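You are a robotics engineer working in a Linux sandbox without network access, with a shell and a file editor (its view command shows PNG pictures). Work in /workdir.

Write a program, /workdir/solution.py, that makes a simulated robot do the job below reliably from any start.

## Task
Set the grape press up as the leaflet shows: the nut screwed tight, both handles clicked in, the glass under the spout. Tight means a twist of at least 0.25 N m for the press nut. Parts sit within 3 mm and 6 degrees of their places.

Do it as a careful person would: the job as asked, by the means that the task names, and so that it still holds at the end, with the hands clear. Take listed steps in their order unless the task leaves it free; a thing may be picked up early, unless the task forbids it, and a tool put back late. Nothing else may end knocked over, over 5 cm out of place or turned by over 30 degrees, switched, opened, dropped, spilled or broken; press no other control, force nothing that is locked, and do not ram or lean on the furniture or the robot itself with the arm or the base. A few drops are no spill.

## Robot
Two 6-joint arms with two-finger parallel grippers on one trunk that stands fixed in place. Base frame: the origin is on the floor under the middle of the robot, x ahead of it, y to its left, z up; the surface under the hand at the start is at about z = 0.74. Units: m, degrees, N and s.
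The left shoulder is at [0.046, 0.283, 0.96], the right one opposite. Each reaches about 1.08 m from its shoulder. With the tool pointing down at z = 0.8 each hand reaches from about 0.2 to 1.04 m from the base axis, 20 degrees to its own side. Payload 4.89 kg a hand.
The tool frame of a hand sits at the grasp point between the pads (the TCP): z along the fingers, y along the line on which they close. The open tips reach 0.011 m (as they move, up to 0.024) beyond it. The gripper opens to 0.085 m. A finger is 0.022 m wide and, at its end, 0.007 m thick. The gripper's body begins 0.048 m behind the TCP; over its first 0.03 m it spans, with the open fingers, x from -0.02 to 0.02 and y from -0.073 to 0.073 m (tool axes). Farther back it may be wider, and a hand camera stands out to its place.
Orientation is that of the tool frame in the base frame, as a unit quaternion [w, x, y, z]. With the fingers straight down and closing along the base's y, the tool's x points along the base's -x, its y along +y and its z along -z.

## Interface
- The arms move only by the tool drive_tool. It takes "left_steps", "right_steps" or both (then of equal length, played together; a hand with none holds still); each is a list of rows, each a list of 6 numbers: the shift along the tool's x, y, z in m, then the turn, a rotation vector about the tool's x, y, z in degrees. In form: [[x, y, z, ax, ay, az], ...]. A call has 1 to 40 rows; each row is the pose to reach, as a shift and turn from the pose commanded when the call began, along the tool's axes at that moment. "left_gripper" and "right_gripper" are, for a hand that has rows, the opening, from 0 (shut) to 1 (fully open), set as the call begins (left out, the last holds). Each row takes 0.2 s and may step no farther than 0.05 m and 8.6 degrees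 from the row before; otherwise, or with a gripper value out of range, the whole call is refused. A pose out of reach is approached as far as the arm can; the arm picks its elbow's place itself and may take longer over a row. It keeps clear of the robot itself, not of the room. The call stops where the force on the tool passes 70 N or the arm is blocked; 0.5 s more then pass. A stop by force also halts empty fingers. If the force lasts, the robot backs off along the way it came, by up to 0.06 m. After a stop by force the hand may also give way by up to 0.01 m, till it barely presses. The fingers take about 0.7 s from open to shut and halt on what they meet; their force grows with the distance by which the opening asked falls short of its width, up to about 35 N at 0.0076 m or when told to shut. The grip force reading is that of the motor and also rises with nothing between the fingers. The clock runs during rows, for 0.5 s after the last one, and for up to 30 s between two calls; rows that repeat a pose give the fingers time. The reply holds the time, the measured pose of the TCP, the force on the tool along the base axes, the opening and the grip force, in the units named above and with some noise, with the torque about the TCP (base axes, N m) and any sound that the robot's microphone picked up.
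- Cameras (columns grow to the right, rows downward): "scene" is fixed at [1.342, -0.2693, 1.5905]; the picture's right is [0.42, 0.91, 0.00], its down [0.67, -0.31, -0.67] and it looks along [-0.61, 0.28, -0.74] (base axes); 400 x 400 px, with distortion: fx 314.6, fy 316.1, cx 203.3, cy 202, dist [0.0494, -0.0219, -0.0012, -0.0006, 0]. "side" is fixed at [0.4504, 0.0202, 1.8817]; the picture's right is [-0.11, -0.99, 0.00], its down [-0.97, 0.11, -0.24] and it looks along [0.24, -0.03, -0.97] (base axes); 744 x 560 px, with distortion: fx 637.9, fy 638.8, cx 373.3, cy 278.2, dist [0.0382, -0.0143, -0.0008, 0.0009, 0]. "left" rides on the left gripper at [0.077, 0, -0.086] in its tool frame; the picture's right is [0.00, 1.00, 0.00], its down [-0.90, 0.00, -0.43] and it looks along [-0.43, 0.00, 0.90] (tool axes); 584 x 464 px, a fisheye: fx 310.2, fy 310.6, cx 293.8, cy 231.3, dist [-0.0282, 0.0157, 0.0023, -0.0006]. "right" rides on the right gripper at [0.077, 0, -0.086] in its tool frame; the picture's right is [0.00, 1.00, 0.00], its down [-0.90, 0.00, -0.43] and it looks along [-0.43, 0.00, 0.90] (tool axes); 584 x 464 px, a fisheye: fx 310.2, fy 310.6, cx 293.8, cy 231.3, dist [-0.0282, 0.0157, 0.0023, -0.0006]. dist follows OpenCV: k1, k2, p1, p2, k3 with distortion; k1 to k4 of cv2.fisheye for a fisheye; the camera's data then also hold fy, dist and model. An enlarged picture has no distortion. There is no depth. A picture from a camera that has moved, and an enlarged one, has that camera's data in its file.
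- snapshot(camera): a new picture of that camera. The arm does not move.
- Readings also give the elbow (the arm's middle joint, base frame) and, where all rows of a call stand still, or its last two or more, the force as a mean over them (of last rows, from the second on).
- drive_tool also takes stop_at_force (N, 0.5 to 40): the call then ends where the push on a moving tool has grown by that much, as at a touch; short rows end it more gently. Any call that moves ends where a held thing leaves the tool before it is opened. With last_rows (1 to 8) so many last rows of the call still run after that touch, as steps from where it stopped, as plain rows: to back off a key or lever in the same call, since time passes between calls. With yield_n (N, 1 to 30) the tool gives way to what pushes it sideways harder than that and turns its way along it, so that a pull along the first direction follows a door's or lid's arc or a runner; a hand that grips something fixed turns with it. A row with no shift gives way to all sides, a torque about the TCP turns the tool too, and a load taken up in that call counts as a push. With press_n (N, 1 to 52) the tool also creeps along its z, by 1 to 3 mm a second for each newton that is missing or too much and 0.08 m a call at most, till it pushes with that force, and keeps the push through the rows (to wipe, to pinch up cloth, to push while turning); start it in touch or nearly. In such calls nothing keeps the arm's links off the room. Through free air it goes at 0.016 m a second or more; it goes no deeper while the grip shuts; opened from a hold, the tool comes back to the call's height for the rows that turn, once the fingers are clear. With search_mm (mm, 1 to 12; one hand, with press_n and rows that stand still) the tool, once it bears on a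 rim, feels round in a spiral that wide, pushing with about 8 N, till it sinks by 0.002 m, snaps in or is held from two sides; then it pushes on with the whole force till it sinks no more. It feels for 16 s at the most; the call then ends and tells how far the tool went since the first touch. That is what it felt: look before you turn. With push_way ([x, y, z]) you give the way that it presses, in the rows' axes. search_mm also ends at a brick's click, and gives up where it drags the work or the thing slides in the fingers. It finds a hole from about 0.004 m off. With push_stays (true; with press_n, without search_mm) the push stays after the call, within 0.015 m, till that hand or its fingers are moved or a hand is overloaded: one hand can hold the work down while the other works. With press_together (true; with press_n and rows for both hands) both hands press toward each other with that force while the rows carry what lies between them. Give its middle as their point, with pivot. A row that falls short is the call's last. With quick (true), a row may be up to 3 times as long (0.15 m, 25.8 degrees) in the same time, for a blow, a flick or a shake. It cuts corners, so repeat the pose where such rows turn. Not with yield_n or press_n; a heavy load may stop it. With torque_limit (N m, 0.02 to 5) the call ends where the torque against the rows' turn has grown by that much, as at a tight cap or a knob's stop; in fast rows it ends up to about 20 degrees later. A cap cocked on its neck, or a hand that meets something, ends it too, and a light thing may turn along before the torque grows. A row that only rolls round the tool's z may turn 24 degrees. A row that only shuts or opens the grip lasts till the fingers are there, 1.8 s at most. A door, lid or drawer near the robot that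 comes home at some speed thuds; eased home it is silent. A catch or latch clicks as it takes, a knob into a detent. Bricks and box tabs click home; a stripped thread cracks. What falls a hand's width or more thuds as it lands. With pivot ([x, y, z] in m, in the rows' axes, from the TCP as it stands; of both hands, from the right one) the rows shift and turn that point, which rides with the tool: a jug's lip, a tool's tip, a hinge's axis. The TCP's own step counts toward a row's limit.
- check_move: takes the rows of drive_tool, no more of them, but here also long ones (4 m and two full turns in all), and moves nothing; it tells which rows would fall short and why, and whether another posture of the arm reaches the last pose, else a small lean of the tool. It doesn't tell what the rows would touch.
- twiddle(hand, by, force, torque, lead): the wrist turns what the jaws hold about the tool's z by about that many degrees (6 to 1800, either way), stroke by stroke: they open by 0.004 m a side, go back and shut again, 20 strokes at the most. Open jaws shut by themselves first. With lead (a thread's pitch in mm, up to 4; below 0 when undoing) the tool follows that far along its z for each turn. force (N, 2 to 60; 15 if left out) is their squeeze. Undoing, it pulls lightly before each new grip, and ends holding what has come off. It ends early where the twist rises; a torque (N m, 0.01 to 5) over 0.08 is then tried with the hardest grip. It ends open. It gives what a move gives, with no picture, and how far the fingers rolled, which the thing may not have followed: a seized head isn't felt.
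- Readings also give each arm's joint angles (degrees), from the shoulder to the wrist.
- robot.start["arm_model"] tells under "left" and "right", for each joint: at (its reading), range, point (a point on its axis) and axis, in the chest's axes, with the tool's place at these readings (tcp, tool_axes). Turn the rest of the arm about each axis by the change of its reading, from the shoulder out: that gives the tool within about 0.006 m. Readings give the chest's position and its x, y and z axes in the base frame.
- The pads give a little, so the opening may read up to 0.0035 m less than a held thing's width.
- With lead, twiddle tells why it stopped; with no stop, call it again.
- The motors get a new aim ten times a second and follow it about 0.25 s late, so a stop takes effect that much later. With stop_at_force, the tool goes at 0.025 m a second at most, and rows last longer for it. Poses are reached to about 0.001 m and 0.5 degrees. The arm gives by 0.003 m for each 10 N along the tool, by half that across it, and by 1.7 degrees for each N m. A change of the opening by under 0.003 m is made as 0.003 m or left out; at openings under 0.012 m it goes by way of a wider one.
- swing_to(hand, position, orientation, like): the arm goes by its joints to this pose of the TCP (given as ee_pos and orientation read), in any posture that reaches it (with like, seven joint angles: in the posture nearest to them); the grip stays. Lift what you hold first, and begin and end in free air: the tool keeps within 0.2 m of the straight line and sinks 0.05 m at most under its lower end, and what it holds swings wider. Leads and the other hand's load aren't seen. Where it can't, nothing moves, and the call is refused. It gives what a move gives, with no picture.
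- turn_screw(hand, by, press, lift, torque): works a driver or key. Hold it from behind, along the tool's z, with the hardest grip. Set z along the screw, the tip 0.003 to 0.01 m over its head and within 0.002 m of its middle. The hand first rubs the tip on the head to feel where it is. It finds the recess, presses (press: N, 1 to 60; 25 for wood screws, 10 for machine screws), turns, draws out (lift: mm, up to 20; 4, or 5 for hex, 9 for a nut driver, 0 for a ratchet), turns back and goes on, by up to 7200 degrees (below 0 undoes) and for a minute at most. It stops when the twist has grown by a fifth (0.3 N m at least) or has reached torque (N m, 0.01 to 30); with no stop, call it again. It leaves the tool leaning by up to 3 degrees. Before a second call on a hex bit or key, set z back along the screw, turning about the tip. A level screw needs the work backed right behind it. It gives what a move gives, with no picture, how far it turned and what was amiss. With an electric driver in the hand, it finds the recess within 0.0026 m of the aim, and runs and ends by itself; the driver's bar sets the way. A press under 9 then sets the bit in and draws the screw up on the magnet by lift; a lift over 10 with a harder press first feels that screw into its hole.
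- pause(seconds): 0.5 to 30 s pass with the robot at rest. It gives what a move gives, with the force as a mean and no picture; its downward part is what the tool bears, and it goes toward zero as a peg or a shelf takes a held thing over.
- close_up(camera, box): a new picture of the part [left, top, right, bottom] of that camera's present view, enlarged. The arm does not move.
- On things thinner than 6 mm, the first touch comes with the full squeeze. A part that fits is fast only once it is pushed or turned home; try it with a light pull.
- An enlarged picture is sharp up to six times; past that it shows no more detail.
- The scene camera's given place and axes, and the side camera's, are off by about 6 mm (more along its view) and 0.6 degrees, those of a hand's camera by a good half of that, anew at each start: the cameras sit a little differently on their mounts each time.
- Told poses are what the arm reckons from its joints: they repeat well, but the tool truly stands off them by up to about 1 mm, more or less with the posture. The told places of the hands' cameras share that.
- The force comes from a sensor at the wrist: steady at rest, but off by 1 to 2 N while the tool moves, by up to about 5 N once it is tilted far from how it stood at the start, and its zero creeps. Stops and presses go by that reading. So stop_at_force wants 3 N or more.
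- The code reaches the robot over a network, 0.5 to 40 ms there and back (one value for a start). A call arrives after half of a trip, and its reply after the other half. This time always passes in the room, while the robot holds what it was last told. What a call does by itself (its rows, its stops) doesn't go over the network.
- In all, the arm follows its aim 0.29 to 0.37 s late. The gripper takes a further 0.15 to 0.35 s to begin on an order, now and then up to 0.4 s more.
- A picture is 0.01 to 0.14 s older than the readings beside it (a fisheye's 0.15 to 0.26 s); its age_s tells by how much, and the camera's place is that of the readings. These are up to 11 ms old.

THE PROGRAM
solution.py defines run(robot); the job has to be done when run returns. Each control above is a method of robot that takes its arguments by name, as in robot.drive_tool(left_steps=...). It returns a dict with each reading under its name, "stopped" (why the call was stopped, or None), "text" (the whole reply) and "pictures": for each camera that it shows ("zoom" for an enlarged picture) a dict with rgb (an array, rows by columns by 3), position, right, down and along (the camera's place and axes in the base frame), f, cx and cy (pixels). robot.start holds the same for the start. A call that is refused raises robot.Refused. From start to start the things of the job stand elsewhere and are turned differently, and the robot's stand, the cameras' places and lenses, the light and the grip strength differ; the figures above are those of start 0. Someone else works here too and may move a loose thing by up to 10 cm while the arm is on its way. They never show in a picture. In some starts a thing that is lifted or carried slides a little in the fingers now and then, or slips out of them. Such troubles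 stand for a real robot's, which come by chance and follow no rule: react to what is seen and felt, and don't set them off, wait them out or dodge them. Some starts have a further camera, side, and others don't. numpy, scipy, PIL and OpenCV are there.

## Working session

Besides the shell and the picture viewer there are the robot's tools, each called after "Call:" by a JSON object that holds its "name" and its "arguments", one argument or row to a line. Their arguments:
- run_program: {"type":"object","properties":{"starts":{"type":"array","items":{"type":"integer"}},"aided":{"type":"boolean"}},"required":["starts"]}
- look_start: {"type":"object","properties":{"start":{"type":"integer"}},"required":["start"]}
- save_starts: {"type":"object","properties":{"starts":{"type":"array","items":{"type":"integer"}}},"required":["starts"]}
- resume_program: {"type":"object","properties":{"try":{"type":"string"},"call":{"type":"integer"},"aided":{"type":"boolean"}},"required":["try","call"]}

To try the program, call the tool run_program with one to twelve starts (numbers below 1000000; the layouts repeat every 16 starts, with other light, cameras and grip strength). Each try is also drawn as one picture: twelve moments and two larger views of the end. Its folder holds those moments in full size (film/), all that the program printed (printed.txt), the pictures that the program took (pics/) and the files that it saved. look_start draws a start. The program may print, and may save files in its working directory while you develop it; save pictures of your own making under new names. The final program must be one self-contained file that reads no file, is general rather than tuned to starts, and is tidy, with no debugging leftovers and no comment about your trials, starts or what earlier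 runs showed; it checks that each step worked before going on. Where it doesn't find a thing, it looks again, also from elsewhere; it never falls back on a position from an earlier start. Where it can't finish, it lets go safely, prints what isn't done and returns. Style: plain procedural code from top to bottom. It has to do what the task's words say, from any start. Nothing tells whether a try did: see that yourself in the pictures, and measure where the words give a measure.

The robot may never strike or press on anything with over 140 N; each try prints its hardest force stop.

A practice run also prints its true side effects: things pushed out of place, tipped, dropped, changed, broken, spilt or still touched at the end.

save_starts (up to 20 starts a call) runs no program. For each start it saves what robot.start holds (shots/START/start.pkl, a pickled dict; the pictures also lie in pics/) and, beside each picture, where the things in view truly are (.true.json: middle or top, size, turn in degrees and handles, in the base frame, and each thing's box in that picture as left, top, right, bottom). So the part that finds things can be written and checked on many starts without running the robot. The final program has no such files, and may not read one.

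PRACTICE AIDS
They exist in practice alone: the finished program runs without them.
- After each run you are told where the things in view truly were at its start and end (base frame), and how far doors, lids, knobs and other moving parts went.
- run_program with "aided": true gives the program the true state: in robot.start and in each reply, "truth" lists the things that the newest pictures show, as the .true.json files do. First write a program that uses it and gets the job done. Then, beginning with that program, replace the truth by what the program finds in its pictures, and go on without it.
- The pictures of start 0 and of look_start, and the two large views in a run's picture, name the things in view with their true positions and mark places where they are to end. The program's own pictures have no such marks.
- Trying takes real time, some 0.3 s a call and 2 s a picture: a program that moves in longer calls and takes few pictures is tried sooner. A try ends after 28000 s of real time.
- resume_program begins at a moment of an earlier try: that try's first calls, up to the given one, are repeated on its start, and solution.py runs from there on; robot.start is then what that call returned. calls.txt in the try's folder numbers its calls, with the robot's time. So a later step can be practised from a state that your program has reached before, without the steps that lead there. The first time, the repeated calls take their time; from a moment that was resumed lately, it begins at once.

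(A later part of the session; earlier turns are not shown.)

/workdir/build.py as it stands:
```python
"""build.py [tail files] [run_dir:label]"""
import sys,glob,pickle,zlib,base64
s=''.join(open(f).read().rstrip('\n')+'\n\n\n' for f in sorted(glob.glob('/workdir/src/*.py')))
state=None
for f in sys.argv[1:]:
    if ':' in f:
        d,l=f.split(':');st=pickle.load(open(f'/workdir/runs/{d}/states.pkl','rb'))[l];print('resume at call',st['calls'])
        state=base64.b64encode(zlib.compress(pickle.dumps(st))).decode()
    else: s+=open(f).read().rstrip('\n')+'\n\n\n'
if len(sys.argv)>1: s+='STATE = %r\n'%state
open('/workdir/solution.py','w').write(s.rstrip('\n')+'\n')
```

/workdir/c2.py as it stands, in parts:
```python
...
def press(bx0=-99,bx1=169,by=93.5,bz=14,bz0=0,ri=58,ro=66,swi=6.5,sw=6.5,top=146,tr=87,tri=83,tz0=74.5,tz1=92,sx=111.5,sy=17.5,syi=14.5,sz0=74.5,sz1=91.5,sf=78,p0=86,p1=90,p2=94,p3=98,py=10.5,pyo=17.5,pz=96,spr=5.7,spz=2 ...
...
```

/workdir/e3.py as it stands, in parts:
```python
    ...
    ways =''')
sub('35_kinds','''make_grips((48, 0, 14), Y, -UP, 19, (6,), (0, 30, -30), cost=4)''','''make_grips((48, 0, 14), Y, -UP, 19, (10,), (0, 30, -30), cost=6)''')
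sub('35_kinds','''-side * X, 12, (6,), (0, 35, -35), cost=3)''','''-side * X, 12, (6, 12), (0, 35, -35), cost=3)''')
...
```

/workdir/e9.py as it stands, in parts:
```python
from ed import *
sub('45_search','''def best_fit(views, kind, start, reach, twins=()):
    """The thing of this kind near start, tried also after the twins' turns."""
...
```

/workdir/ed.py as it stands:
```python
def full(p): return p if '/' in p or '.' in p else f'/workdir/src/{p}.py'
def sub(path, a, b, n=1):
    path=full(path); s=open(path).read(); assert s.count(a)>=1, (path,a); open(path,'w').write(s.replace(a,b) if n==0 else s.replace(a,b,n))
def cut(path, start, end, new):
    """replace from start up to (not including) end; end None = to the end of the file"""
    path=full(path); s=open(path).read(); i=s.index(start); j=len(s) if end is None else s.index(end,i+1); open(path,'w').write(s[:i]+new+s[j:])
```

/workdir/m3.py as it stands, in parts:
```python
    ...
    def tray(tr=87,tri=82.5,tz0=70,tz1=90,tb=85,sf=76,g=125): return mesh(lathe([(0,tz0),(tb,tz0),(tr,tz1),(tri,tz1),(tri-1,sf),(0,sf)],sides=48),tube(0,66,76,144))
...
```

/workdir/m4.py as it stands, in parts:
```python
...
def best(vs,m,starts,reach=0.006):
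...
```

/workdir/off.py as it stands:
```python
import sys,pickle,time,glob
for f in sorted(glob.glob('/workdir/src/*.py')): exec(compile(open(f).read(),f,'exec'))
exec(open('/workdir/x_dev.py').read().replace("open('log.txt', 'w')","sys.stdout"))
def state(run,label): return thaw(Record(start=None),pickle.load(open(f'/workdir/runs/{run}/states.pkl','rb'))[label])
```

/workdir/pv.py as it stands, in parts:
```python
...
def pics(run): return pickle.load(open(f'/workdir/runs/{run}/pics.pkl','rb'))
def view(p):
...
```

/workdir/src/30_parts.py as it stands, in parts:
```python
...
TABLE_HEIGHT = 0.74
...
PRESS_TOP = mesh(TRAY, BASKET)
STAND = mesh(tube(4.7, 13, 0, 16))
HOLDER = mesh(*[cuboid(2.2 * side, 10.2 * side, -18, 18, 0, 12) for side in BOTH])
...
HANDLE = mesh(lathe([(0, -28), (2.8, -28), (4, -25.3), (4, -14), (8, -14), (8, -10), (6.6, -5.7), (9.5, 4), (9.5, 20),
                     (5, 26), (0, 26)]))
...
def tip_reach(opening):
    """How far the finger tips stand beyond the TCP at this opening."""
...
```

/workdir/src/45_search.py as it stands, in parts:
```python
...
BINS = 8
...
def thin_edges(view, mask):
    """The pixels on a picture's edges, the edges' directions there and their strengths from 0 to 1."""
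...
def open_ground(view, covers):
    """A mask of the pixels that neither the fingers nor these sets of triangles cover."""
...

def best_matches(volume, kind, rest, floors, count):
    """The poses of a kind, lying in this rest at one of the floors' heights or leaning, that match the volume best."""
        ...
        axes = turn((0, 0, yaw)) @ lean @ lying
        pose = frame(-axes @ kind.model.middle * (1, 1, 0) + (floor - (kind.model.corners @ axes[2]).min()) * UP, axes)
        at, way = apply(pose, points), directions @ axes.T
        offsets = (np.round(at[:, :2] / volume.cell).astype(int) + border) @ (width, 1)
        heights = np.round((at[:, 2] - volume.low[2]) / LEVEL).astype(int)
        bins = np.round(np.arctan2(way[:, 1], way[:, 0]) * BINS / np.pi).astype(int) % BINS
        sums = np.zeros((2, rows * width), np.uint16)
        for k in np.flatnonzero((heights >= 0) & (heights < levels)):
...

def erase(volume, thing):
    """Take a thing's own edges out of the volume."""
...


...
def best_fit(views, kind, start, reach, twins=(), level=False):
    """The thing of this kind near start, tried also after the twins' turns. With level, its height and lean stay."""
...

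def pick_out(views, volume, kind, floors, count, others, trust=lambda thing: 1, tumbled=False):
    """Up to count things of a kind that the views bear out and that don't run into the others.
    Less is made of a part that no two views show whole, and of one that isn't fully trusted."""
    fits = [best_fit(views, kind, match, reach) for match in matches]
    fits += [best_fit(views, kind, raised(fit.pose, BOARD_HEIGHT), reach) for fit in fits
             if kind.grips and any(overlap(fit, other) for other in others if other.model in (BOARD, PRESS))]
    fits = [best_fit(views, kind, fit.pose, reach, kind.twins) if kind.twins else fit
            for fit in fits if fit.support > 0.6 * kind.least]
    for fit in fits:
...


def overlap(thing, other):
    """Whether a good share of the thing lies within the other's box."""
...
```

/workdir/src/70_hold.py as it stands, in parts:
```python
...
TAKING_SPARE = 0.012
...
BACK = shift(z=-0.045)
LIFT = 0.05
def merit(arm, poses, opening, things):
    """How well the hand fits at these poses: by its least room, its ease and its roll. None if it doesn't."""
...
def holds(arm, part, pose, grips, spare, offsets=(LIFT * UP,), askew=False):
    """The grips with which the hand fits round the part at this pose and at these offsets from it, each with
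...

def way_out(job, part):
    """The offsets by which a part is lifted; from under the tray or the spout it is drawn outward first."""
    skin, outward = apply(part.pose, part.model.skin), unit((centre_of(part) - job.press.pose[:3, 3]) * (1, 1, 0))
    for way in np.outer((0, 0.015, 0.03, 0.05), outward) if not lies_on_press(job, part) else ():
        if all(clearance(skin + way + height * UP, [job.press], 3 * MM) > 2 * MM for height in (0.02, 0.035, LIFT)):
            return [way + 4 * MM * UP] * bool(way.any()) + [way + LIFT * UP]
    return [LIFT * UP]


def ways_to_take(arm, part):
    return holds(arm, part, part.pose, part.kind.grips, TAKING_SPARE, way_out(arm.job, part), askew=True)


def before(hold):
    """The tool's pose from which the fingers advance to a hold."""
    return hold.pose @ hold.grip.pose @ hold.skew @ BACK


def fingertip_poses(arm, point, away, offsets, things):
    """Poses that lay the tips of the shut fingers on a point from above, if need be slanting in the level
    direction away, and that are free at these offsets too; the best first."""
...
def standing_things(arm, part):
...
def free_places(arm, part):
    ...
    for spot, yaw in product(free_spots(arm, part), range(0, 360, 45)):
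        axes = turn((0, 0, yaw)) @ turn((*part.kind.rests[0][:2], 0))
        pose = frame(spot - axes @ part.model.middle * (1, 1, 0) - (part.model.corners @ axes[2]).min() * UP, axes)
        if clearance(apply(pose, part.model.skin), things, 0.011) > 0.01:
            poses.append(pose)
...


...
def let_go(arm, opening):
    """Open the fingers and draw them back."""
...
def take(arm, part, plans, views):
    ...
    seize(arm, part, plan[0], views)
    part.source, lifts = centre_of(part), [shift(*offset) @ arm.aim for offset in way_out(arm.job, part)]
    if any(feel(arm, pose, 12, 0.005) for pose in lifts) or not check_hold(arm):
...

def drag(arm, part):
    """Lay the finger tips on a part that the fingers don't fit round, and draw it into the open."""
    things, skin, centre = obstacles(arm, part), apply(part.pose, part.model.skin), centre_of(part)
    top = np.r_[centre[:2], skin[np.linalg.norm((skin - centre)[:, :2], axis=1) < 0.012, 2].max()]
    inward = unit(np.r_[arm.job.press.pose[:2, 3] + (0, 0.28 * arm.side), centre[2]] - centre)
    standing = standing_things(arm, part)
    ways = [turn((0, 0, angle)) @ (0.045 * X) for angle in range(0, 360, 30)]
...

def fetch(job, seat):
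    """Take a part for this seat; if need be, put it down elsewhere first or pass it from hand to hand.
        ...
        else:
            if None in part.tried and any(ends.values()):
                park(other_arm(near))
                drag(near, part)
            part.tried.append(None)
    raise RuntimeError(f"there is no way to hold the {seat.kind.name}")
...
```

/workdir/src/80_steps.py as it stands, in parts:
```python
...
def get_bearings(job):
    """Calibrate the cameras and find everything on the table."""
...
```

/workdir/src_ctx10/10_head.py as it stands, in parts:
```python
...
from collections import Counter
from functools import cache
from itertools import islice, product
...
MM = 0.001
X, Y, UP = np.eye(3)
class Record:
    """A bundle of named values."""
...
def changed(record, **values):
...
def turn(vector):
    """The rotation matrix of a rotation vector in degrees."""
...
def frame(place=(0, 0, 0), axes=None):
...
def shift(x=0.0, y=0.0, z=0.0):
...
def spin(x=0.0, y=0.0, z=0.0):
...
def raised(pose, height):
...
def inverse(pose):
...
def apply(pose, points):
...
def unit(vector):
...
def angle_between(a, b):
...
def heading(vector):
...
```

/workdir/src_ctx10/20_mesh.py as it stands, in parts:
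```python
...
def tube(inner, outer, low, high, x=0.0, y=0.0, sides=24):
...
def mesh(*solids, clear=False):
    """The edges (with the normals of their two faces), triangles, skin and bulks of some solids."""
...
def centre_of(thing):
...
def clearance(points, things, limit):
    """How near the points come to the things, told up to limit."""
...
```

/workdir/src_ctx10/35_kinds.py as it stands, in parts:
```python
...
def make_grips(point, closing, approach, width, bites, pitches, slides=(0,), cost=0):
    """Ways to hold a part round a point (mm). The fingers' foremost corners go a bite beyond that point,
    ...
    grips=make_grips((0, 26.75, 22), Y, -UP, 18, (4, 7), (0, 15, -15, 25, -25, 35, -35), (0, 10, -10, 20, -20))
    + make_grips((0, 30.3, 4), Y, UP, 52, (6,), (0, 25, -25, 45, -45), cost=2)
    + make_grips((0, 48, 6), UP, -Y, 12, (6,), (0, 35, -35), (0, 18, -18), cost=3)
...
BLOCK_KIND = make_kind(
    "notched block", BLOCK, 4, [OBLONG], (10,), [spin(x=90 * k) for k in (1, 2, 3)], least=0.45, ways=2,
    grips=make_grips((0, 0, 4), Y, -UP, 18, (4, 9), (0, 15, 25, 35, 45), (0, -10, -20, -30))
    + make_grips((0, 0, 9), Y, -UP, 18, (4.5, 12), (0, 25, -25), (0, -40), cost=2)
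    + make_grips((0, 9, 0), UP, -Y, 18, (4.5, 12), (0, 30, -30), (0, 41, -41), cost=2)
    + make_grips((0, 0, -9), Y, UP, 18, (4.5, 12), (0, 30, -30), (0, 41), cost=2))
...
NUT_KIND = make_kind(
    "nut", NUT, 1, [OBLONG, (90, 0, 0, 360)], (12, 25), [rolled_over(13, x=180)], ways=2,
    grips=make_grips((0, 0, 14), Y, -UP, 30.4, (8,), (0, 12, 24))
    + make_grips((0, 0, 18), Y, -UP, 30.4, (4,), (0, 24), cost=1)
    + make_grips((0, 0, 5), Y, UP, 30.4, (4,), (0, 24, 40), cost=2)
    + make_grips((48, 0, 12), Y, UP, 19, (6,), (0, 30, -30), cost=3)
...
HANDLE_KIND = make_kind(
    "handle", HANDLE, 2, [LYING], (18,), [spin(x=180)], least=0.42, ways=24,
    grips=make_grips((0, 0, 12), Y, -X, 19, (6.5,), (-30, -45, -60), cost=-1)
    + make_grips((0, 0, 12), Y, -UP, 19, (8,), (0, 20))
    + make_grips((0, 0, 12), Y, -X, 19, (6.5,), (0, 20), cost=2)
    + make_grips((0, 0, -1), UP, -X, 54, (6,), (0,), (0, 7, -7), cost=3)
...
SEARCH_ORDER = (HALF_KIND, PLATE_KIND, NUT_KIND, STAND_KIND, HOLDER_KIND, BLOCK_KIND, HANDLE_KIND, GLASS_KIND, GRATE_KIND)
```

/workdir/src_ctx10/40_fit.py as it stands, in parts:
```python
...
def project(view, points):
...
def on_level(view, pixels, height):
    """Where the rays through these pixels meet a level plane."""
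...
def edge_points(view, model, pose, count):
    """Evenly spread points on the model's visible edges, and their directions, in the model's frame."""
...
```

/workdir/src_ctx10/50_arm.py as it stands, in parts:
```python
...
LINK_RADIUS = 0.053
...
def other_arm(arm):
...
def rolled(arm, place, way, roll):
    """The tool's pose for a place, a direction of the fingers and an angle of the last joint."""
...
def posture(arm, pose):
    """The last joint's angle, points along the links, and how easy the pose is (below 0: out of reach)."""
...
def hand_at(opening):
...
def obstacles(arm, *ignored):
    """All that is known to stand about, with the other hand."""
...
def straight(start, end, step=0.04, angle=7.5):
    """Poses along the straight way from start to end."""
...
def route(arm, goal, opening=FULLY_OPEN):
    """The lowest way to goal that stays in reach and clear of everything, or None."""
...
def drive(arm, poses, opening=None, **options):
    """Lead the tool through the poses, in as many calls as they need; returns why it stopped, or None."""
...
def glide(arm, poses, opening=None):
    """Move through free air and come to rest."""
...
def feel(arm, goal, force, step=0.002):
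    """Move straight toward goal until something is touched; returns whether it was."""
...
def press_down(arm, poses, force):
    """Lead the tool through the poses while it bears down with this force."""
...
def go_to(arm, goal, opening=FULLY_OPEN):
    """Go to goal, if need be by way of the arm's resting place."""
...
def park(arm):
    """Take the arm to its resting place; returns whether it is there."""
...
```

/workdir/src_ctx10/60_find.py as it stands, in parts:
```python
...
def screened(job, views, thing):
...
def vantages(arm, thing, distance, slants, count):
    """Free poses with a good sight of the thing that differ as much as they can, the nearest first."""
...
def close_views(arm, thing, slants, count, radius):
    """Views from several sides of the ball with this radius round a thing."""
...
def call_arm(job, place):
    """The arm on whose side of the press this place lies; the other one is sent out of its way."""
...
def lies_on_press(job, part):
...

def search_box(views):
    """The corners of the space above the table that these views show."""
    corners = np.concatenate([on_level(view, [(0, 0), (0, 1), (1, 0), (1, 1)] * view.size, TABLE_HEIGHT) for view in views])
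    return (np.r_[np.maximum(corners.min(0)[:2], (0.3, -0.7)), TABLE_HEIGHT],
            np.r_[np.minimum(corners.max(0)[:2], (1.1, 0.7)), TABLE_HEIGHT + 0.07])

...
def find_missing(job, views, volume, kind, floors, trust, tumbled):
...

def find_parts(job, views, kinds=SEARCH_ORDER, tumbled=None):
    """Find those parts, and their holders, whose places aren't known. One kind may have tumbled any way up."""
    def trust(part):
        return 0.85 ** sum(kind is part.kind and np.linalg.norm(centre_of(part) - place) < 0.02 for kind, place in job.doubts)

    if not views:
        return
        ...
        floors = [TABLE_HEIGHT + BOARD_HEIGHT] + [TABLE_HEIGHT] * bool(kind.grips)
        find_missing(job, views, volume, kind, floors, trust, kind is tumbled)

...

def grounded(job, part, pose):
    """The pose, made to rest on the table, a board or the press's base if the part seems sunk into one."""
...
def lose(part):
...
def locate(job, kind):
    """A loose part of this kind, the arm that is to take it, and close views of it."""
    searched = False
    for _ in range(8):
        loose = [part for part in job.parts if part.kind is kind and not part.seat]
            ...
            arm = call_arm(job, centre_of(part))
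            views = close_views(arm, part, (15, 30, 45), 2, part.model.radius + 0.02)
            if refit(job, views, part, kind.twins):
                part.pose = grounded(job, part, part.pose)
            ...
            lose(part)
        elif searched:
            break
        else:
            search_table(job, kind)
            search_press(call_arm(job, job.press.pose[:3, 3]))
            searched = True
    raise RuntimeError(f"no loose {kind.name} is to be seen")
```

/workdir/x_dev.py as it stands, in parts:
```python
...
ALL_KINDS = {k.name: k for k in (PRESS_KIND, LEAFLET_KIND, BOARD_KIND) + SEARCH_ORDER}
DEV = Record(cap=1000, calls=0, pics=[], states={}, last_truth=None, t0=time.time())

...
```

```bash
cd /workdir && python - <<'E'
from ed import *
cut('45_search','def pick_out','    fits = [best_fit(views, kind, match, reach)','''def sift(views, kind, matches, reach, count, others, trust):
    """Up to count things of a kind, near these matches, that the views bear out and that don't run into the others.
    Less is made of a part that no two views show whole, and of one that isn't fully trusted."""
''')
sub('45_search','''def overlap(thing, other):''','''def pick_out(views, volume, kind, floors, count, others, trust=lambda thing: 1, tumbled=False):
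    """Up to count things of a kind that stand on one of the floors in this volume."""
    matches = [match for rest in [*kind.rests, *kind.tumbles * tumbled]
               for match in best_matches(volume, kind, rest, floors, 8 + 4 * count if rest in kind.rests else 2)]
    return sift(views, kind, matches, 2 * volume.cell, count, others, trust)


def overlap(thing, other):''')
sub('45_search',"        pose = frame(-axes @ kind.model.middle * (1, 1, 0) + (floor - (kind.model.corners @ axes[2]).min()) * UP, axes)\n","        pose = resting(kind.model, axes, floor * UP)\n")
sub('45_search',"        bins = np.round(np.arctan2(way[:, 1], way[:, 0]) * BINS / np.pi).astype(int) % BINS\n","        bins = direction_bins(way)\n")
sub('45_search','''def best_matches(''','''def direction_bins(ways):
    return np.round(np.arctan2(ways[..., 1], ways[..., 0]) * BINS / np.pi).astype(int) % BINS


def resting(model, axes, spot):
    """The pose in which a model, turned so, rests with its middle over a spot."""
    return frame(spot - axes @ model.middle * (1, 1, 0) - (model.corners @ axes[2]).min() * UP, axes)


def best_matches(''')
sub('45_search','''def erase(''','''def slanting_matches(view, kind, spots):
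    """The poses of a kind, lying on one of the spots, that match a single view from the side best."""
    pixels, tangents, strength = thin_edges(view, open_ground(view, ()))
    marks, middle, matches = np.zeros((BINS, *view.size), np.float32), spots.mean(0), []
    marks[direction_bins(tangents), pixels[:, 0].astype(int), pixels[:, 1].astype(int)] = strength
    marks = np.maximum(marks, 0.6 * np.maximum(np.roll(marks, 1, 0), np.roll(marks, -1, 0)))
    marks = np.array([cv2.GaussianBlur(cv2.dilate(mark, np.ones((5, 5))), (0, 0), 1.5) for mark in marks])
    for axes in [turn((0, 0, yaw)) @ turn((*rest[:2], 0)) for rest in kind.rests for yaw in range(*rest[2:], 8)]:
        pose = resting(kind.model, axes, middle)
        points, directions = edge_points(changed(view, screens=view.screens[:0]), kind.model, pose, 80)
        at = apply(pose, points) + (spots - middle)[:, None]
        bins = direction_bins(project(view, at + 1e-4 * directions @ axes.T) - project(view, at))
        columns, rows = np.clip(project(view, at).round().astype(int), 0, view.size - 1).transpose(2, 0, 1)
        scores = marks[bins, columns, rows].mean(1)
        matches.append((scores.max(), shift(*(spots[scores.argmax()] - middle)) @ pose))
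    return [pose for _, pose in sorted(matches, key=lambda match: -match[0])[:8]]


def erase(''')
sub('70_hold',"""        axes = turn((0, 0, yaw)) @ turn((*part.kind.rests[0][:2], 0))
        pose = frame(spot - axes @ part.model.middle * (1, 1, 0) - (part.model.corners @ axes[2]).min() * UP, axes)
""","""        pose = resting(part.model, turn((0, 0, yaw)) @ turn((*part.kind.rests[0][:2], 0)), spot)
""")
sub('60_find','''def grounded(''','''LOW_SLANTS = (56, 64, 72)


def lies_under_tray(job, part):
    place = apply(inverse(job.press.pose), centre_of(part))
    return np.linalg.norm(place[:2]) < 0.085 and place[2] < 0.07


def search_under_tray(job, kind):
    """Look from low at both sides whether a missing part of this kind has got under the tray."""
    grid = np.mgrid[-90:91:2, -90:91:2, 14:15].reshape(3, -1).T * MM
    spots = apply(job.press.pose, grid[np.linalg.norm(grid, axis=1) < 0.09])
    space = Record(model=UNDER_TRAY, pose=job.press.pose)
    for arm, part in product(job.arms, job.parts):
        if part.kind is kind and part.pose is None:
            park(other_arm(arm))
            views = screened(job, close_views(arm, space, LOW_SLANTS[1:], 3, 0.1), space)
            matches = [match for view in views for match in slanting_matches(view, kind, spots)]
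            for found in sift(views, kind, matches, 0.003, 1, standing(job), partial(credit, job)):
                part.pose = found.pose
                print("found under the tray", kind.name, show(part.pose), round(found.support, 2))


def grounded(''')
sub('60_find','''def find_parts(job, views, kinds=SEARCH_ORDER, tumbled=None):
    """Find those parts, and their holders, whose places aren't known. One kind may have tumbled any way up."""
    def trust(part):
        return 0.85 ** sum(kind is part.kind and np.linalg.norm(centre_of(part) - place) < 0.02 for kind, place in job.doubts)

''','''def credit(job, part):
    """How far a find is trusted: the less, the more often a close look has shown nothing there."""
    return 0.85 ** sum(kind is part.kind and np.linalg.norm(centre_of(part) - place) < 0.02 for kind, place in job.doubts)


def find_parts(job, views, kinds=SEARCH_ORDER, tumbled=None):
    """Find those parts, and their holders, whose places aren't known. One kind may have tumbled any way up."""
''')
sub('60_find',"find_missing(job, views, volume, kind, floors, trust, kind is tumbled)","find_missing(job, views, volume, kind, floors, partial(credit, job), kind is tumbled)")
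sub('10_head',"from functools import cache","from functools import cache, partial")
sub('30_parts',"STAND = mesh(","UNDER_TRAY = mesh(tube(0, 45, 14, 34))\nSTAND = mesh(")
sub('60_find',"""            views = close_views(arm, part, (15, 30, 45), 2, part.model.radius + 0.02)
""","""            slants = LOW_SLANTS if lies_under_tray(job, part) else (15, 30, 45)
            views = close_views(arm, part, slants, 2, part.model.radius + 0.02)
""")
sub('60_find',"""        elif searched:
            break
        else:
            search_table(job, kind)
            search_press(call_arm(job, job.press.pose[:3, 3]))
            searched = True
""","""        elif searches:
            searches.pop(0)(job, kind)
        else:
            break
""")
sub('60_find',"""    searched = False
    for _ in range(8):""","""    searches = [search_under_tray, search_table, lambda job, kind: search_press(call_arm(job, job.press.pose[:3, 3]))]
    for _ in range(10):""")
sub('60_find','''def search_box(views):
    """The corners of the space above the table that these views show."""
    corners = np.concatenate([on_level(view, [(0, 0), (0, 1), (1, 0), (1, 1)] * view.size, TABLE_HEIGHT) for view in views])
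    return (np.r_[np.maximum(corners.min(0)[:2], (0.3, -0.7)), TABLE_HEIGHT],
            np.r_[np.minimum(corners.max(0)[:2], (1.1, 0.7)), TABLE_HEIGHT + 0.07])''','''def search_box(views):
    """The corners of the space above the table that these views show."""
    corners = np.concatenate([on_level(view, [(0, 0), (0, 1), (1, 0), (1, 1)] * view.size, TABLE_HEIGHT) for view in views])
    return (np.r_[np.maximum(corners.min(0)[:2], (0.3, -0.7)), TABLE_HEIGHT],
            np.r_[np.minimum(corners.max(0)[:2], (1.1, 0.7)), TABLE_HEIGHT + 0.07])''')
cut('70_hold','def way_out','def before(hold)','''def way_out(job, part):
    """The offsets by which a part is lifted; from under the tray or the spout it is drawn outward first.
    None if there is no such way."""
    if lies_on_press(job, part):
        return [LIFT * UP]
    skin, outward = apply(part.pose, part.model.skin), unit((centre_of(part) - job.press.pose[:3, 3]) * (1, 1, 0))
    for way in np.outer((0, 0.015, 0.03, 0.05), outward):
        low = [way * share + 4 * MM * UP for share in (0.5, 1) if way.any()]
        if all(clearance(skin + offset, [job.press], MM) > 0 for offset in low) and all(
                clearance(skin + way + height * UP, [job.press], 3 * MM) > 2 * MM for height in (0.02, 0.035, LIFT)):
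            return low[1:] + [way + LIFT * UP]
    return None


def ways_to_take(arm, part):
    lifts = way_out(arm.job, part)
    return holds(arm, part, part.pose, part.kind.grips, TAKING_SPARE, lifts, askew=True) if lifts else []


''')
sub('70_hold',"for offset in way_out(arm.job, part)]","for offset in way_out(arm.job, part) or [LIFT * UP]]")
cut('70_hold','def drag(','def fetch(','''def rough_holds(arm, part):
    """Ways to pinch a part just as it lies, with fingers that close level, or to lay the shut fingers' tips on it.
    Each has its merit, the tool's pose and the fingers' opening; the best first."""
    things, centre, found = obstacles(arm), centre_of(part), []
    for azimuth, slant in product(range(0, 360, 20), (0, 25, 45, 62)):
        facing, pitch = frame(centre, turn((0, 0, azimuth))), spin(y=180 - slant)
        skin = apply(inverse(facing) @ part.pose, part.model.skin)
        corners = [(np.array([0, 0, skin[np.hypot(skin[:, 0], skin[:, 1]) < 0.012, 2].max() + 0.004]), False)]
        for ahead in np.linspace(skin[:, 0].min() + 0.008, 0.006, 3):
            top = skin[skin[:, 0] < ahead + 0.005, 2].max()
            corners.append((np.array([ahead, 0, max(top - 0.018, skin[:, 2].min() + 0.002)]), True))
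        for (corner, pinch), flip in product(corners, (0, 180)):
            tips = frame(corner) @ pitch @ shift(x=-0.011 if pinch or slant else 0)
            local = apply(inverse(tips), skin)
            between = (np.abs(local[:, 0]) < 0.011) & (local[:, 2] < 0) & (local[:, 2] > -0.037)
            if pinch and (between.sum() < 8 or np.ptp(skin[between, 2]) < 0.005 or np.ptp(local[between, 1]) > 0.07):
                continue
            sides = np.percentile(local[between, 1], (0, 100)) if pinch else np.zeros(2)
            tool = facing @ tips @ shift(y=sides.mean(), z=-tip_reach(0)) @ spin(z=flip)
            opening = np.ptp(sides) + TAKING_SPARE * pinch
            worth = merit(arm, [tool @ shift(z=-back) for back in (0, 0.02, 0.05, 0.09)], opening, things)
            if worth is not None:
                worth += 4 * pinch - slant / 40 - abs(corner[0]) / 0.02 - opening / 0.04
                found.append(Record(merit=worth, tool=tool, opening=opening))
    return sorted(found, key=lambda hold: -hold.merit)


def plan_drag(arm, part):
    """A rough hold, and the offsets by which it takes the part to a more open place; None if there is none."""
    things, standing = obstacles(arm, part), standing_things(arm, part)
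    skin, centre, choice = apply(part.pose, part.model.skin), centre_of(part), rough_holds(arm, part)
    inward = unit(np.r_[arm.job.press.pose[:2, 3] + (0, 0.28 * arm.side), centre[2]] - centre)
    ways = [turn((0, 0, angle)) @ (length * X) for angle in range(0, 360, 20) for length in (0.045, 0.09, 0.13)]
    ways.sort(key=lambda way: 0.15 * np.linalg.norm(way) - 0.1 * way @ inward
              - clearance(centre + way + np.outer((0.03, 0.07, 0.1), UP), standing, 0.08))
    for pinch, way, lift in product((True, False), ways[:24], (3 * MM, 0.016)):
        path = [lift * UP + share * way for share in np.linspace(0, 1, 7)]
        if (pinch or lift < 0.01) and all(clearance(skin + offset, things, MM) > 0 for offset in path[1:]):
            for hold in [hold for hold in choice if bool(hold.opening) == pinch][:25]:
                poses = [shift(*offset) @ hold.tool for offset in path]
                if merit(arm, poses + [poses[-1] @ BACK], hold.opening, things) is not None:
                    return hold, ([path[0], path[-1]] if pinch else [way])
    return None


def drag(arm, part):
    """Draw a part that no proper grip fits into the open: pinched if that can be done, else under the finger tips."""
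    if not (plan := plan_drag(arm, part)):
        return
    hold, offsets = plan
    print("drag", part.kind.name, np.round(offsets, 3).tolist(), show(hold.tool), round(hold.opening, 3), round(hold.merit, 1))
    go_to(arm, hold.tool @ BACK @ BACK, hold.opening)
    feel(arm, hold.tool, 5, 0.005)
    if hold.opening:
        drive(arm, [arm.aim] * 4, 0)
        print("pinched", arm.opening)
        for pose in [shift(*offset) @ arm.aim for offset in offsets]:
            feel(arm, pose, 10, 0.005)
        feel(arm, raised(arm.aim, -0.035), 3, 0.002)
    elif feel(arm, raised(arm.aim, -0.012), 3):
        press_down(arm, straight(arm.aim, shift(*offsets[0]) @ arm.aim, 0.003), 4)
    glide(arm, [raised(arm.aim, 2 * MM)])
    part.pose = shift(*offsets[-1]) @ part.pose
    lose(part)
    let_go(arm, hold.opening)


''')
sub('70_hold',"""            if None in part.tried and any(ends.values()):
                park(other_arm(near))
                drag(near, part)
""","""            if None in part.tried and any(ends.values()):
                drag(job, part)
""")
sub('70_hold','''def drag(arm, part):
    """Draw a part that no proper grip fits into the open: pinched if that can be done, else under the finger tips."""
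    if not (plan := plan_drag(arm, part)):
        return
    hold, offsets = plan
''','''def drag(arm, part, hold, offsets):
    """Draw a part that no proper grip fits into the open: pinched, or under the tips of the shut fingers."""
''')
sub('70_hold',"""            if None in part.tried and any(ends.values()):
                drag(job, part)
""","""            for arm in starts if None in part.tried and any(ends.values()) else ():
                park(other_arm(arm))
                if plan := plan_drag(arm, part):
                    drag(arm, part, *plan)
                    break
""")
sub('35_kinds',"""    + make_grips((0, 30.3, 4), Y, UP, 52""","""    + make_grips((0, 26.75, 22), Y, -UP, 18, (7,), (50, -50), (0, 15, -15, 30, -30))
    + make_grips((0, 30.3, 4), Y, UP, 52""")
E
python chk.py
cat >> t12.py <<'E'
for arm in job.arms:
    t=time.time();R=rough_holds(arm,part);print(arm.name,len(R),sum(h.opening>0 for h in R),time.time()-t)
    t=time.time();pl=plan_drag(arm,part)
    if pl: print(show(pl[0].tool),pl[0].tool[:3,2].round(2),pl[0].opening,pl[0].merit,pl[1],time.time()-t)
E
sed -i '/G=make_grips/,/for h in H/d' t12.py; python t12.py
```

```text
unused: ['ALL_KINDS', 'run']
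[539.3 111.4 754.1] yaw 50.8 tilt 0.7
[array([-0.01723254,  0.04693655,  0.004     ]), array([-0.01723254,  0.04693655,  0.05      ])]
left 1 1.858358383178711
right 0 0.9741873741149902
left 34 24 2.970858335494995
[514.4 153.  790.3] yaw 120.0 tilt 155.0 [ 0.21 -0.37 -0.91] 0.08009262209933982 0.7386390488421207 [array([0.   , 0.   , 0.003]), array([0.01562834, 0.0886327 , 0.003     ])] 2.0809433460235596
right 12 8 1.6397771835327148
[514.4 153.  790.3] yaw -60.0 tilt 155.0 [ 0.21 -0.37 -0.91] 0.08009262209933982 0.6771622281727199 [array([0.   , 0.   , 0.003]), array([-0.045     ,  0.07794229,  0.003     ])] 1.6980335712432861
```

```bash
cd /workdir && cat > t13.py <<'E'
from off import *
import off
job=state(sys.argv[1],'open3')
for t in job.things:
    if t.kind: t.model=t.kind.model
part=[p for p in job.parts if p.kind is HANDLE_KIND and not p.seat][0];print('press',show(job.press.pose))
for arm in job.arms: arm.aim=rolled(arm, np.array([0.45, 0.52 * arm.side, TABLE_HEIGHT + 0.33]), -UP, 0)
space = Record(model=UNDER_TRAY, pose=job.press.pose)
def tell(arm,poses,c): return [(round(heading((c-(p@arm.mount)[:3,3]))),round(angle_between(c-(p@arm.mount)[:3,3],-UP))) for p in poses]
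for arm in job.arms:
    for d in (0.2,0.26,0.33): print(arm.name,d,tell(arm,vantages(arm,space,d,LOW_SLANTS[1:],3),centre_of(space)))
ch=np.random.default_rng(1)
for k in range(int(sys.argv[2])):
    r,a,yaw=ch.uniform(0.01,0.075),ch.uniform(0,360),ch.uniform(0,360)
    part.pose=resting(HANDLE,turn((0,0,yaw))@turn((0,90,0)),apply(job.press.pose,turn((0,0,a))@(r*X)+0.014*UP))
    if clearance(apply(raised(part.pose,0.002),HANDLE.skin),[job.press],0.001)<0: continue
    row=[]
    for arm in job.arms:
        pl=plan_drag(arm,part)
        row.append((len(ways_to_take(arm,part)),pl and ('pinch' if pl[0].opening else 'touch',round(angle_between(pl[0].tool[:3,2],-UP)),bool(route(arm,pl[0].tool@BACK@BACK,pl[0].opening))),len(vantages(arm,part,0.33,LOW_SLANTS,2))))
    print(round(r*1000),round(a),round(yaw),row)
E
(OMP_NUM_THREADS=1 python t13.py 028_start125 14 > o1.txt & OMP_NUM_THREADS=1 python t13.py 028_start131 14 > o2.txt; wait); cat o1.txt o2.txt
```

```text
press [629.8 135.6 740.3] yaw -90.0 tilt 0.1
left 0.2 []
left 0.26 [(90, 72), (-30, 64), (-120, 72)]
left 0.33 [(60, 72), (-60, 64), (-120, 72)]
right 0.2 []
right 0.26 [(-30, 64), (60, 72), (120, 72)]
right 0.33 [(-30, 64), (60, 72), (120, 72)]
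43 342 52 [(0, None, 2), (0, None, 2)]
72 112 152 [(1, ('pinch', 62, True), 2), (0, None, 2)]
64 147 198 [(0, ('pinch', 62, True), 2), (0, None, 2)]
12 271 194 [(0, None, 2), (0, None, 2)]
31 284 109 [(0, None, 2), (0, None, 2)]
39 48 145 [(0, None, 2), (0, None, 2)]
23 94 270 [(0, None, 2), (0, None, 2)]
28 175 353 [(0, None, 2), (0, None, 2)]
73 261 195 [(5, ('pinch', 45, True), 2), (5, ('pinch', 45, True), 2)]
28 58 349 [(0, None, 2), (0, None, 2)]
44 42 224 [(0, None, 2), (0, None, 2)]
60 221 330 [(0, ('pinch', 62, True), 2), (0, ('pinch', 45, True), 2)]
13 190 165 [(0, None, 2), (0, None, 2)]
14 231 307 [(0, None, 2), (0, None, 2)]
press [630.  135.9 739.8] yaw -90.0 tilt 0.1
left 0.2 []
left 0.26 [(90, 72), (-30, 64), (-120, 72)]
left 0.33 [(60, 72), (-60, 64), (-120, 72)]
right 0.2 []
right 0.26 [(-30, 64), (60, 72), (120, 72)]
right 0.33 [(-30, 64), (60, 72), (120, 72)]
43 342 52 [(0, None, 2), (0, None, 2)]
72 112 152 [(0, ('pinch', 62, True), 2), (0, None, 2)]
64 147 198 [(0, ('pinch', 62, True), 2), (0, None, 2)]
12 271 194 [(0, None, 2), (0, None, 2)]
31 284 109 [(0, None, 2), (0, None, 2)]
39 48 145 [(0, None, 2), (0, None, 2)]
23 94 270 [(0, None, 2), (0, None, 2)]
28 175 353 [(0, None, 2), (0, None, 2)]
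73 261 195 [(5, ('pinch', 45, True), 2), (5, ('pinch', 45, True), 2)]
28 58 349 [(0, None, 2), (0, None, 2)]
44 42 224 [(0, None, 2), (0, None, 2)]
60 221 330 [(0, ('pinch', 62, True), 2), (0, ('pinch', 45, True), 2)]
13 190 165 [(0, None, 2), (0, None, 2)]
14 231 307 [(0, None, 2), (0, None, 2)]
```

```bash
cd /workdir && python - <<'E'
from ed import *
sub('70_hold',"product(range(0, 360, 20), (0, 25, 45, 62))","product(range(0, 360, 15), (0, 25, 45, 60, 68))")
E
grep -h "^found press" runs/028_*/log.txt | awk '{print $(NF-3)}' | uniq | tr '\n' ' '; for r in runs/028_*; do echo -n "$r "; grep -m1 "^found press" $r/log.txt; done
(OMP_NUM_THREADS=1 python t13.py 028_start125 14 > o1.txt & OMP_NUM_THREADS=1 python t13.py 028_start126 14 > o2.txt; wait); cat o1.txt o2.txt | grep -v "^left\|^right"
```

```text
-1.6 -90.5 -90.4 -90.1 -90.3 -90.4 -90.2 -90.3 -90.9 -90.2 176.7 176.6 -178.4 -178.3 -178.6 -1.0 -0.8 -89.7 -89.8 -90.5 -91.8 -91.1 -90.8 -89.9 -90.1 -90.3 0.4 0.6 0.4 0.9 0.4 runs/028_start123 found press [546.6  39.2 739.8] yaw -1.6 tilt 0.0 0.68
runs/028_start125 found press [631.9 133.7 740. ] yaw -90.5 tilt 0.0 0.62
runs/028_start126 found press [674.9 -22.7 740.8] yaw -90.3 tilt 0.1 0.64
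runs/028_start127 found press [629.1 -15.4 738.5] yaw -90.3 tilt 0.1 0.58
runs/028_start128 found press [699.1  -9.6 739.8] yaw 176.7 tilt 0.1 0.72
runs/028_start129 found press [691.9 -56.6 739.8] yaw -178.4 tilt 0.0 0.65
runs/028_start130 found press [613.   52.  740.3] yaw -1.0 tilt 0.1 0.73
runs/028_start131 found press [626.5 136.  740.6] yaw -89.7 tilt 0.0 0.55
runs/028_start132 found press [778.2  33.3 739.4] yaw -91.8 tilt 0.1 0.56
runs/028_start133 found press [759.3 -20.3 739.9] yaw -89.9 tilt 0.0 0.61
runs/028_start140 found press [ 702.9 -118.2  739.7] yaw 0.4 tilt 0.0 0.6
runs/028_start156 found press [ 700.  -120.9  740.1] yaw 0.4 tilt 0.1 0.66
press [629.8 135.6 740.3] yaw -90.0 tilt 0.1
43 342 52 [(0, ('pinch', 68, True), 2), (0, None, 2)]
72 112 152 [(1, ('pinch', 60, True), 2), (0, None, 2)]
64 147 198 [(0, ('pinch', 60, True), 2), (0, None, 2)]
12 271 194 [(0, None, 2), (0, None, 2)]
31 284 109 [(0, None, 2), (0, None, 2)]
39 48 145 [(0, None, 2), (0, None, 2)]
23 94 270 [(0, None, 2), (0, None, 2)]
28 175 353 [(0, None, 2), (0, None, 2)]
73 261 195 [(5, ('pinch', 60, True), 2), (5, ('pinch', 60, True), 2)]
28 58 349 [(0, None, 2), (0, None, 2)]
44 42 224 [(0, None, 2), (0, None, 2)]
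60 221 330 [(0, ('pinch', 60, True), 2), (0, ('pinch', 45, True), 2)]
13 190 165 [(0, None, 2), (0, None, 2)]
14 231 307 [(0, None, 2), (0, None, 2)]
press [679.3 -14.1 739.6] yaw -90.6 tilt 0.2
43 342 52 [(0, None, 2), (0, None, 2)]
72 112 152 [(0, ('pinch', 60, True), 2), (0, None, 2)]
64 147 198 [(0, ('pinch', 60, True), 2), (0, None, 2)]
12 271 194 [(0, None, 2), (0, None, 2)]
31 284 109 [(0, None, 2), (0, None, 2)]
39 48 145 [(0, None, 2), (0, None, 2)]
23 94 270 [(0, None, 2), (0, None, 2)]
28 175 353 [(0, None, 2), (0, None, 2)]
73 261 195 [(5, ('pinch', 45, True), 2), (4, ('pinch', 45, True), 2)]
28 58 349 [(0, None, 2), (0, None, 2)]
44 42 224 [(0, None, 2), (0, None, 2)]
60 221 330 [(0, ('pinch', 45, True), 2), (0, ('pinch', 45, True), 2)]
13 190 165 [(0, None, 2), (0, None, 2)]
14 231 307 [(0, None, 2), (0, None, 2)]
```

```bash
cd /workdir && cat > t14.py <<'E'
from off import *
import off,pv
r='026_start103';job=state(r,'setback2');P=pv.pics(r)
for t in job.things:
    if t.kind: t.model=t.kind.model
T=[t for p in P[154:] for t in (p['truth'] or []) if 'handle' in t['name'] and t['centre'][2]<0.8 and 'stand' not in t['name']];print(len(T),T[-1]);print('press',show(job.press.pose))
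part=[p for p in job.parts if p.kind is HANDLE_KIND and not p.seat][0]
for arm in job.arms: arm.aim=rolled(arm, np.array([0.45, 0.52 * arm.side, TABLE_HEIGHT + 0.33]), -UP, 0)
c=np.array(T[-1]['centre']);print(apply(inverse(job.press.pose),c))
for yaw in (0,45,90,135):
    part.pose=resting(HANDLE,turn((0,0,yaw))@turn((0,90,0)),np.r_[c[:2],0.754])
    print(yaw,[(len(rough_holds(arm,part)),bool(plan_drag(arm,part))) for arm in job.arms])
arm=job.arms[0]
top=np.r_[c[:2],0.777]
for az in range(0,360,15):
  row=[]
  for s in (60,68,74):
    tool=frame(top,turn((0,0,az)))@spin(y=180-s)@shift(x=-0.011,z=-tip_reach(0))@spin(z=180)
    hand=clearance(apply(tool,hand_at(0).skin),obstacles(arm,part),0.02)
    row.append('%5.1f'%(hand*1000)+''.join(' (%4.1f %3d)'%(posture(a,tool).ease,1000*(clearance(posture(a,tool).links,obstacles(a,part),0.1)-LINK_RADIUS)) for a in job.arms))
  print(az,' | '.join(row))
E
python t14.py
```

```text
241 {'name': 'press handle', 'centre': [0.692, -0.045, 0.764], 'size': [0.019, 0.019, 0.054], 'yaw': 58.0, 'tilt': 90, 'foot_top_z': [0.752, 0.775]}
press [723.  -33.1 740.2] yaw -177.1 tilt 0.1
[0.03149148 0.01031033 0.02379822]
0 [(0, False), (0, False)]
45 [(0, False), (0, False)]
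90 [(0, False), (0, False)]
135 [(0, False), (0, False)]
0  -8.4 ( 0.5  45) ( 0.3  43) |  -8.5 ( 0.3   4) ( 0.1   3) |  -7.8 ( 0.1 -25) (-0.0 -26)
15  -8.7 ( 0.8  47) (-0.3  40) |  -8.5 ( 0.6  13) (-0.4   1) |  -8.1 ( 0.4 -20) (-0.4 -28)
30  -8.2 ( 0.4  47) (-0.1  40) |  -8.6 ( 0.1  31) (-0.2   1) |  -7.7 (-0.1   0) (-0.3 -27)
45 -12.0 ( 0.2  44) ( 0.5  45) | -11.6 (-0.1  33) ( 0.3   4) | -11.9 (-0.4  27) ( 0.1 -26)
60 -10.9 ( 0.3  28) ( 0.8  47) | -12.0 ( 0.0  28) ( 0.6  13) | -12.1 (-0.1  27) ( 0.4 -20)
75 -10.7 ( 0.0  16) ( 0.4  47) | -11.0 (-0.3  22) ( 0.1  25) | -11.1 (-0.7  16) (-0.1   1)
90 -12.2 (-0.9  -1) ( 0.2  47) | -11.4 (-1.4  -1) (-0.1  36) | -12.0 (-1.7  -6) (-0.4  16)
105 -14.2 (-1.6 -19) ( 0.3  47) | -11.3 (-2.1 -20) ( 0.0  47) | -12.8 (-2.4 -22) (-0.1  39)
120 -18.2 (-2.1 -32) ( 0.6  47) | -12.3 (-2.6 -50) ( 0.4  47) | -12.6 (-3.0 -55) ( 0.3  39)
135 -20.8 (-2.4  -4) ( 0.9  34) | -14.7 (-2.9 -12) ( 0.7  41) |  -8.5 (-3.2 -20) ( 0.4  42)
150 -21.0 (-2.4  22) ( 0.1  22) | -16.8 (-2.9  26) (-0.3  34) | -10.0 (-3.3  14) (-0.6  37)
165 -21.0 (-2.2  25) (-0.6  25) | -18.1 (-2.7  28) (-1.1  28) | -11.5 (-3.0  18) (-1.4  18)
180 -20.9 (-1.8  23) (-1.2  23) | -19.9 (-2.3  22) (-1.6  22) | -12.6 (-2.6   1) (-2.0   1)
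195 -20.9 (-1.2  21) (-1.5  21) | -20.0 (-1.6  21) (-2.0  21) | -13.0 (-1.9  17) (-2.3  17)
210 -20.9 (-0.4  16) (-1.6  16) | -20.0 (-0.8  21) (-2.1  14) | -12.3 (-1.1  23) (-2.4  15)
225 -20.9 ( 0.7  12) (-1.5 -17) | -19.6 ( 0.3  24) (-2.0 -27) | -12.2 ( 0.0  26) (-2.3 -20)
240 -20.9 ( 0.4  26) (-1.1 -22) | -18.2 ( 0.2  29) (-1.6 -27) | -12.0 ( 0.1  31) (-2.0 -26)
255 -21.0 ( 0.2  36) (-0.6 -42) | -16.2 (-0.1  35) (-1.0 -30) | -12.2 (-0.3  38) (-1.4 -26)
270 -20.8 ( 0.3  43) ( 0.2 -29) | -14.1 (-0.1  43) (-0.2 -32) | -11.9 (-0.3  19) (-0.5 -23)
285 -16.6 ( 0.6  47) ( 0.5 -19) | -11.9 ( 0.3  22) ( 0.2  -5) | -10.3 ( 0.1 -13) ( 0.1   5)
300 -14.2 ( 0.9  47) ( 0.2  33) | -11.3 ( 0.6   7) (-0.1  33) | -12.4 ( 0.3 -23) (-0.3  31)
315 -11.5 ( 0.2  42) ( 0.2  46) | -11.8 ( 0.0   2) (-0.1  33) | -12.5 (-0.1 -27) (-0.3  28)
330  -9.0 (-0.4  40) ( 0.5  47) |  -8.5 (-0.4   1) ( 0.2  25) |  -8.7 (-0.4 -28) ( 0.1 -10)
345  -8.2 (-0.1  40) ( 1.0  47) |  -8.2 (-0.2   1) ( 0.7   9) |  -8.7 (-0.3 -27) ( 0.4 -23)
```

```bash
cd /workdir && cat > x_s7.py <<'E'
# stress test: the harness tucks a part under the tray, the program has to find it and get it out
def tuck(job, kind, chance):
    part, arm, views = locate(job, kind)
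    real = part.pose
    lying = turn((0, 0, -heading(real[:3, 2 if kind is HANDLE_KIND else 0]))) @ real[:3, :3]
    for _ in range(40):
        spot = apply(job.press.pose, turn((0, 0, chance.uniform(0, 360))) @ (chance.uniform(0.045, 0.07) * X) + 0.0145 * UP)
        target = resting(part.model, turn((0, 0, chance.uniform(0, 360))) @ lying, spot)
        if clearance(apply(raised(target, 0.002), part.model.skin), [job.press], 0.001) < 0: continue
        part.pose = target; plan = plan_drag(arm, part); part.pose = real
        if not plan or not plan[0].opening: continue
        hold, offsets = plan
        tool = real @ inverse(target) @ hold.tool
        if merit(arm, [tool, tool @ BACK, raised(tool, 0.05)], hold.opening, obstacles(arm, part)) is None or not route(arm, tool @ BACK): continue
        go_to(arm, tool @ BACK, hold.opening); feel(arm, tool, 5, 0.005); drive(arm, [arm.aim] * 4, 0)
        arm.held, arm.grip, arm.grasp = part, Record(width=arm.opening), inverse(arm.aim) @ real
        glide(arm, straight(arm.aim, raised(arm.aim, 0.05)))
        go_to(arm, shift(*offsets[-1]) @ raised(hold.tool, 0.012))
        feel(arm, shift(*offsets[-1]) @ raised(hold.tool, 0.002), 6, 0.005)
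        feel(arm, raised(hold.tool, 0.004), 6, 0.005); feel(arm, raised(hold.tool, -0.004), 3, 0.002)
        let_go(arm, hold.opening); glide(arm, straight(arm.aim, arm.aim @ BACK))
        print('HARNESS tucked', kind.name, (apply(inverse(job.press.pose), centre_of(part)) * 1000).round(), show(part.pose))
        part.pose = part.last_seen = None
        park(arm)
        return part
    print('HARNESS found no way for', kind.name)

def script(job):
    get_bearings(job); freeze(job, 'bearings')
    chance = np.random.default_rng(int(abs(job.robot.start['left_ee_pos'][0]) * 1e4))
    for kind in (HANDLE_KIND, HANDLE_KIND, BLOCK_KIND, NUT_KIND):
        try:
            part = tuck(job, kind, chance)
            if not part: continue
            others = [p for p in job.parts if p.kind is kind and p is not part]
            for p in others: p.seat = 1
            for _ in range(4):
                _, near, views = locate(job, kind)
                print('HARNESS sees', (apply(inverse(job.press.pose), centre_of(part)) * 1000).round(), [len(ways_to_take(a, part)) for a in job.arms])
                if not lies_under_tray(job, part) and any(ways_to_take(a, part) for a in job.arms): break
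                for arm in (near, other_arm(near)):
                    park(other_arm(arm))
                    if plan := plan_drag(arm, part):
                        drag(arm, part, *plan); break
                else:
                    print('HARNESS: no drag'); break
        except RuntimeError as e:
            print('Setback:', e)
            for a in job.arms: a.held = None
        for p in job.parts: p.seat = None
        freeze(job, 'tuck')
E
sed -i 's/cap=1000/cap=1500/' x_dev.py; python build.py x_dev.py x_s7.py; python chk.py
```

```text
unused: ['ALL_KINDS', 'run', 'work']
```

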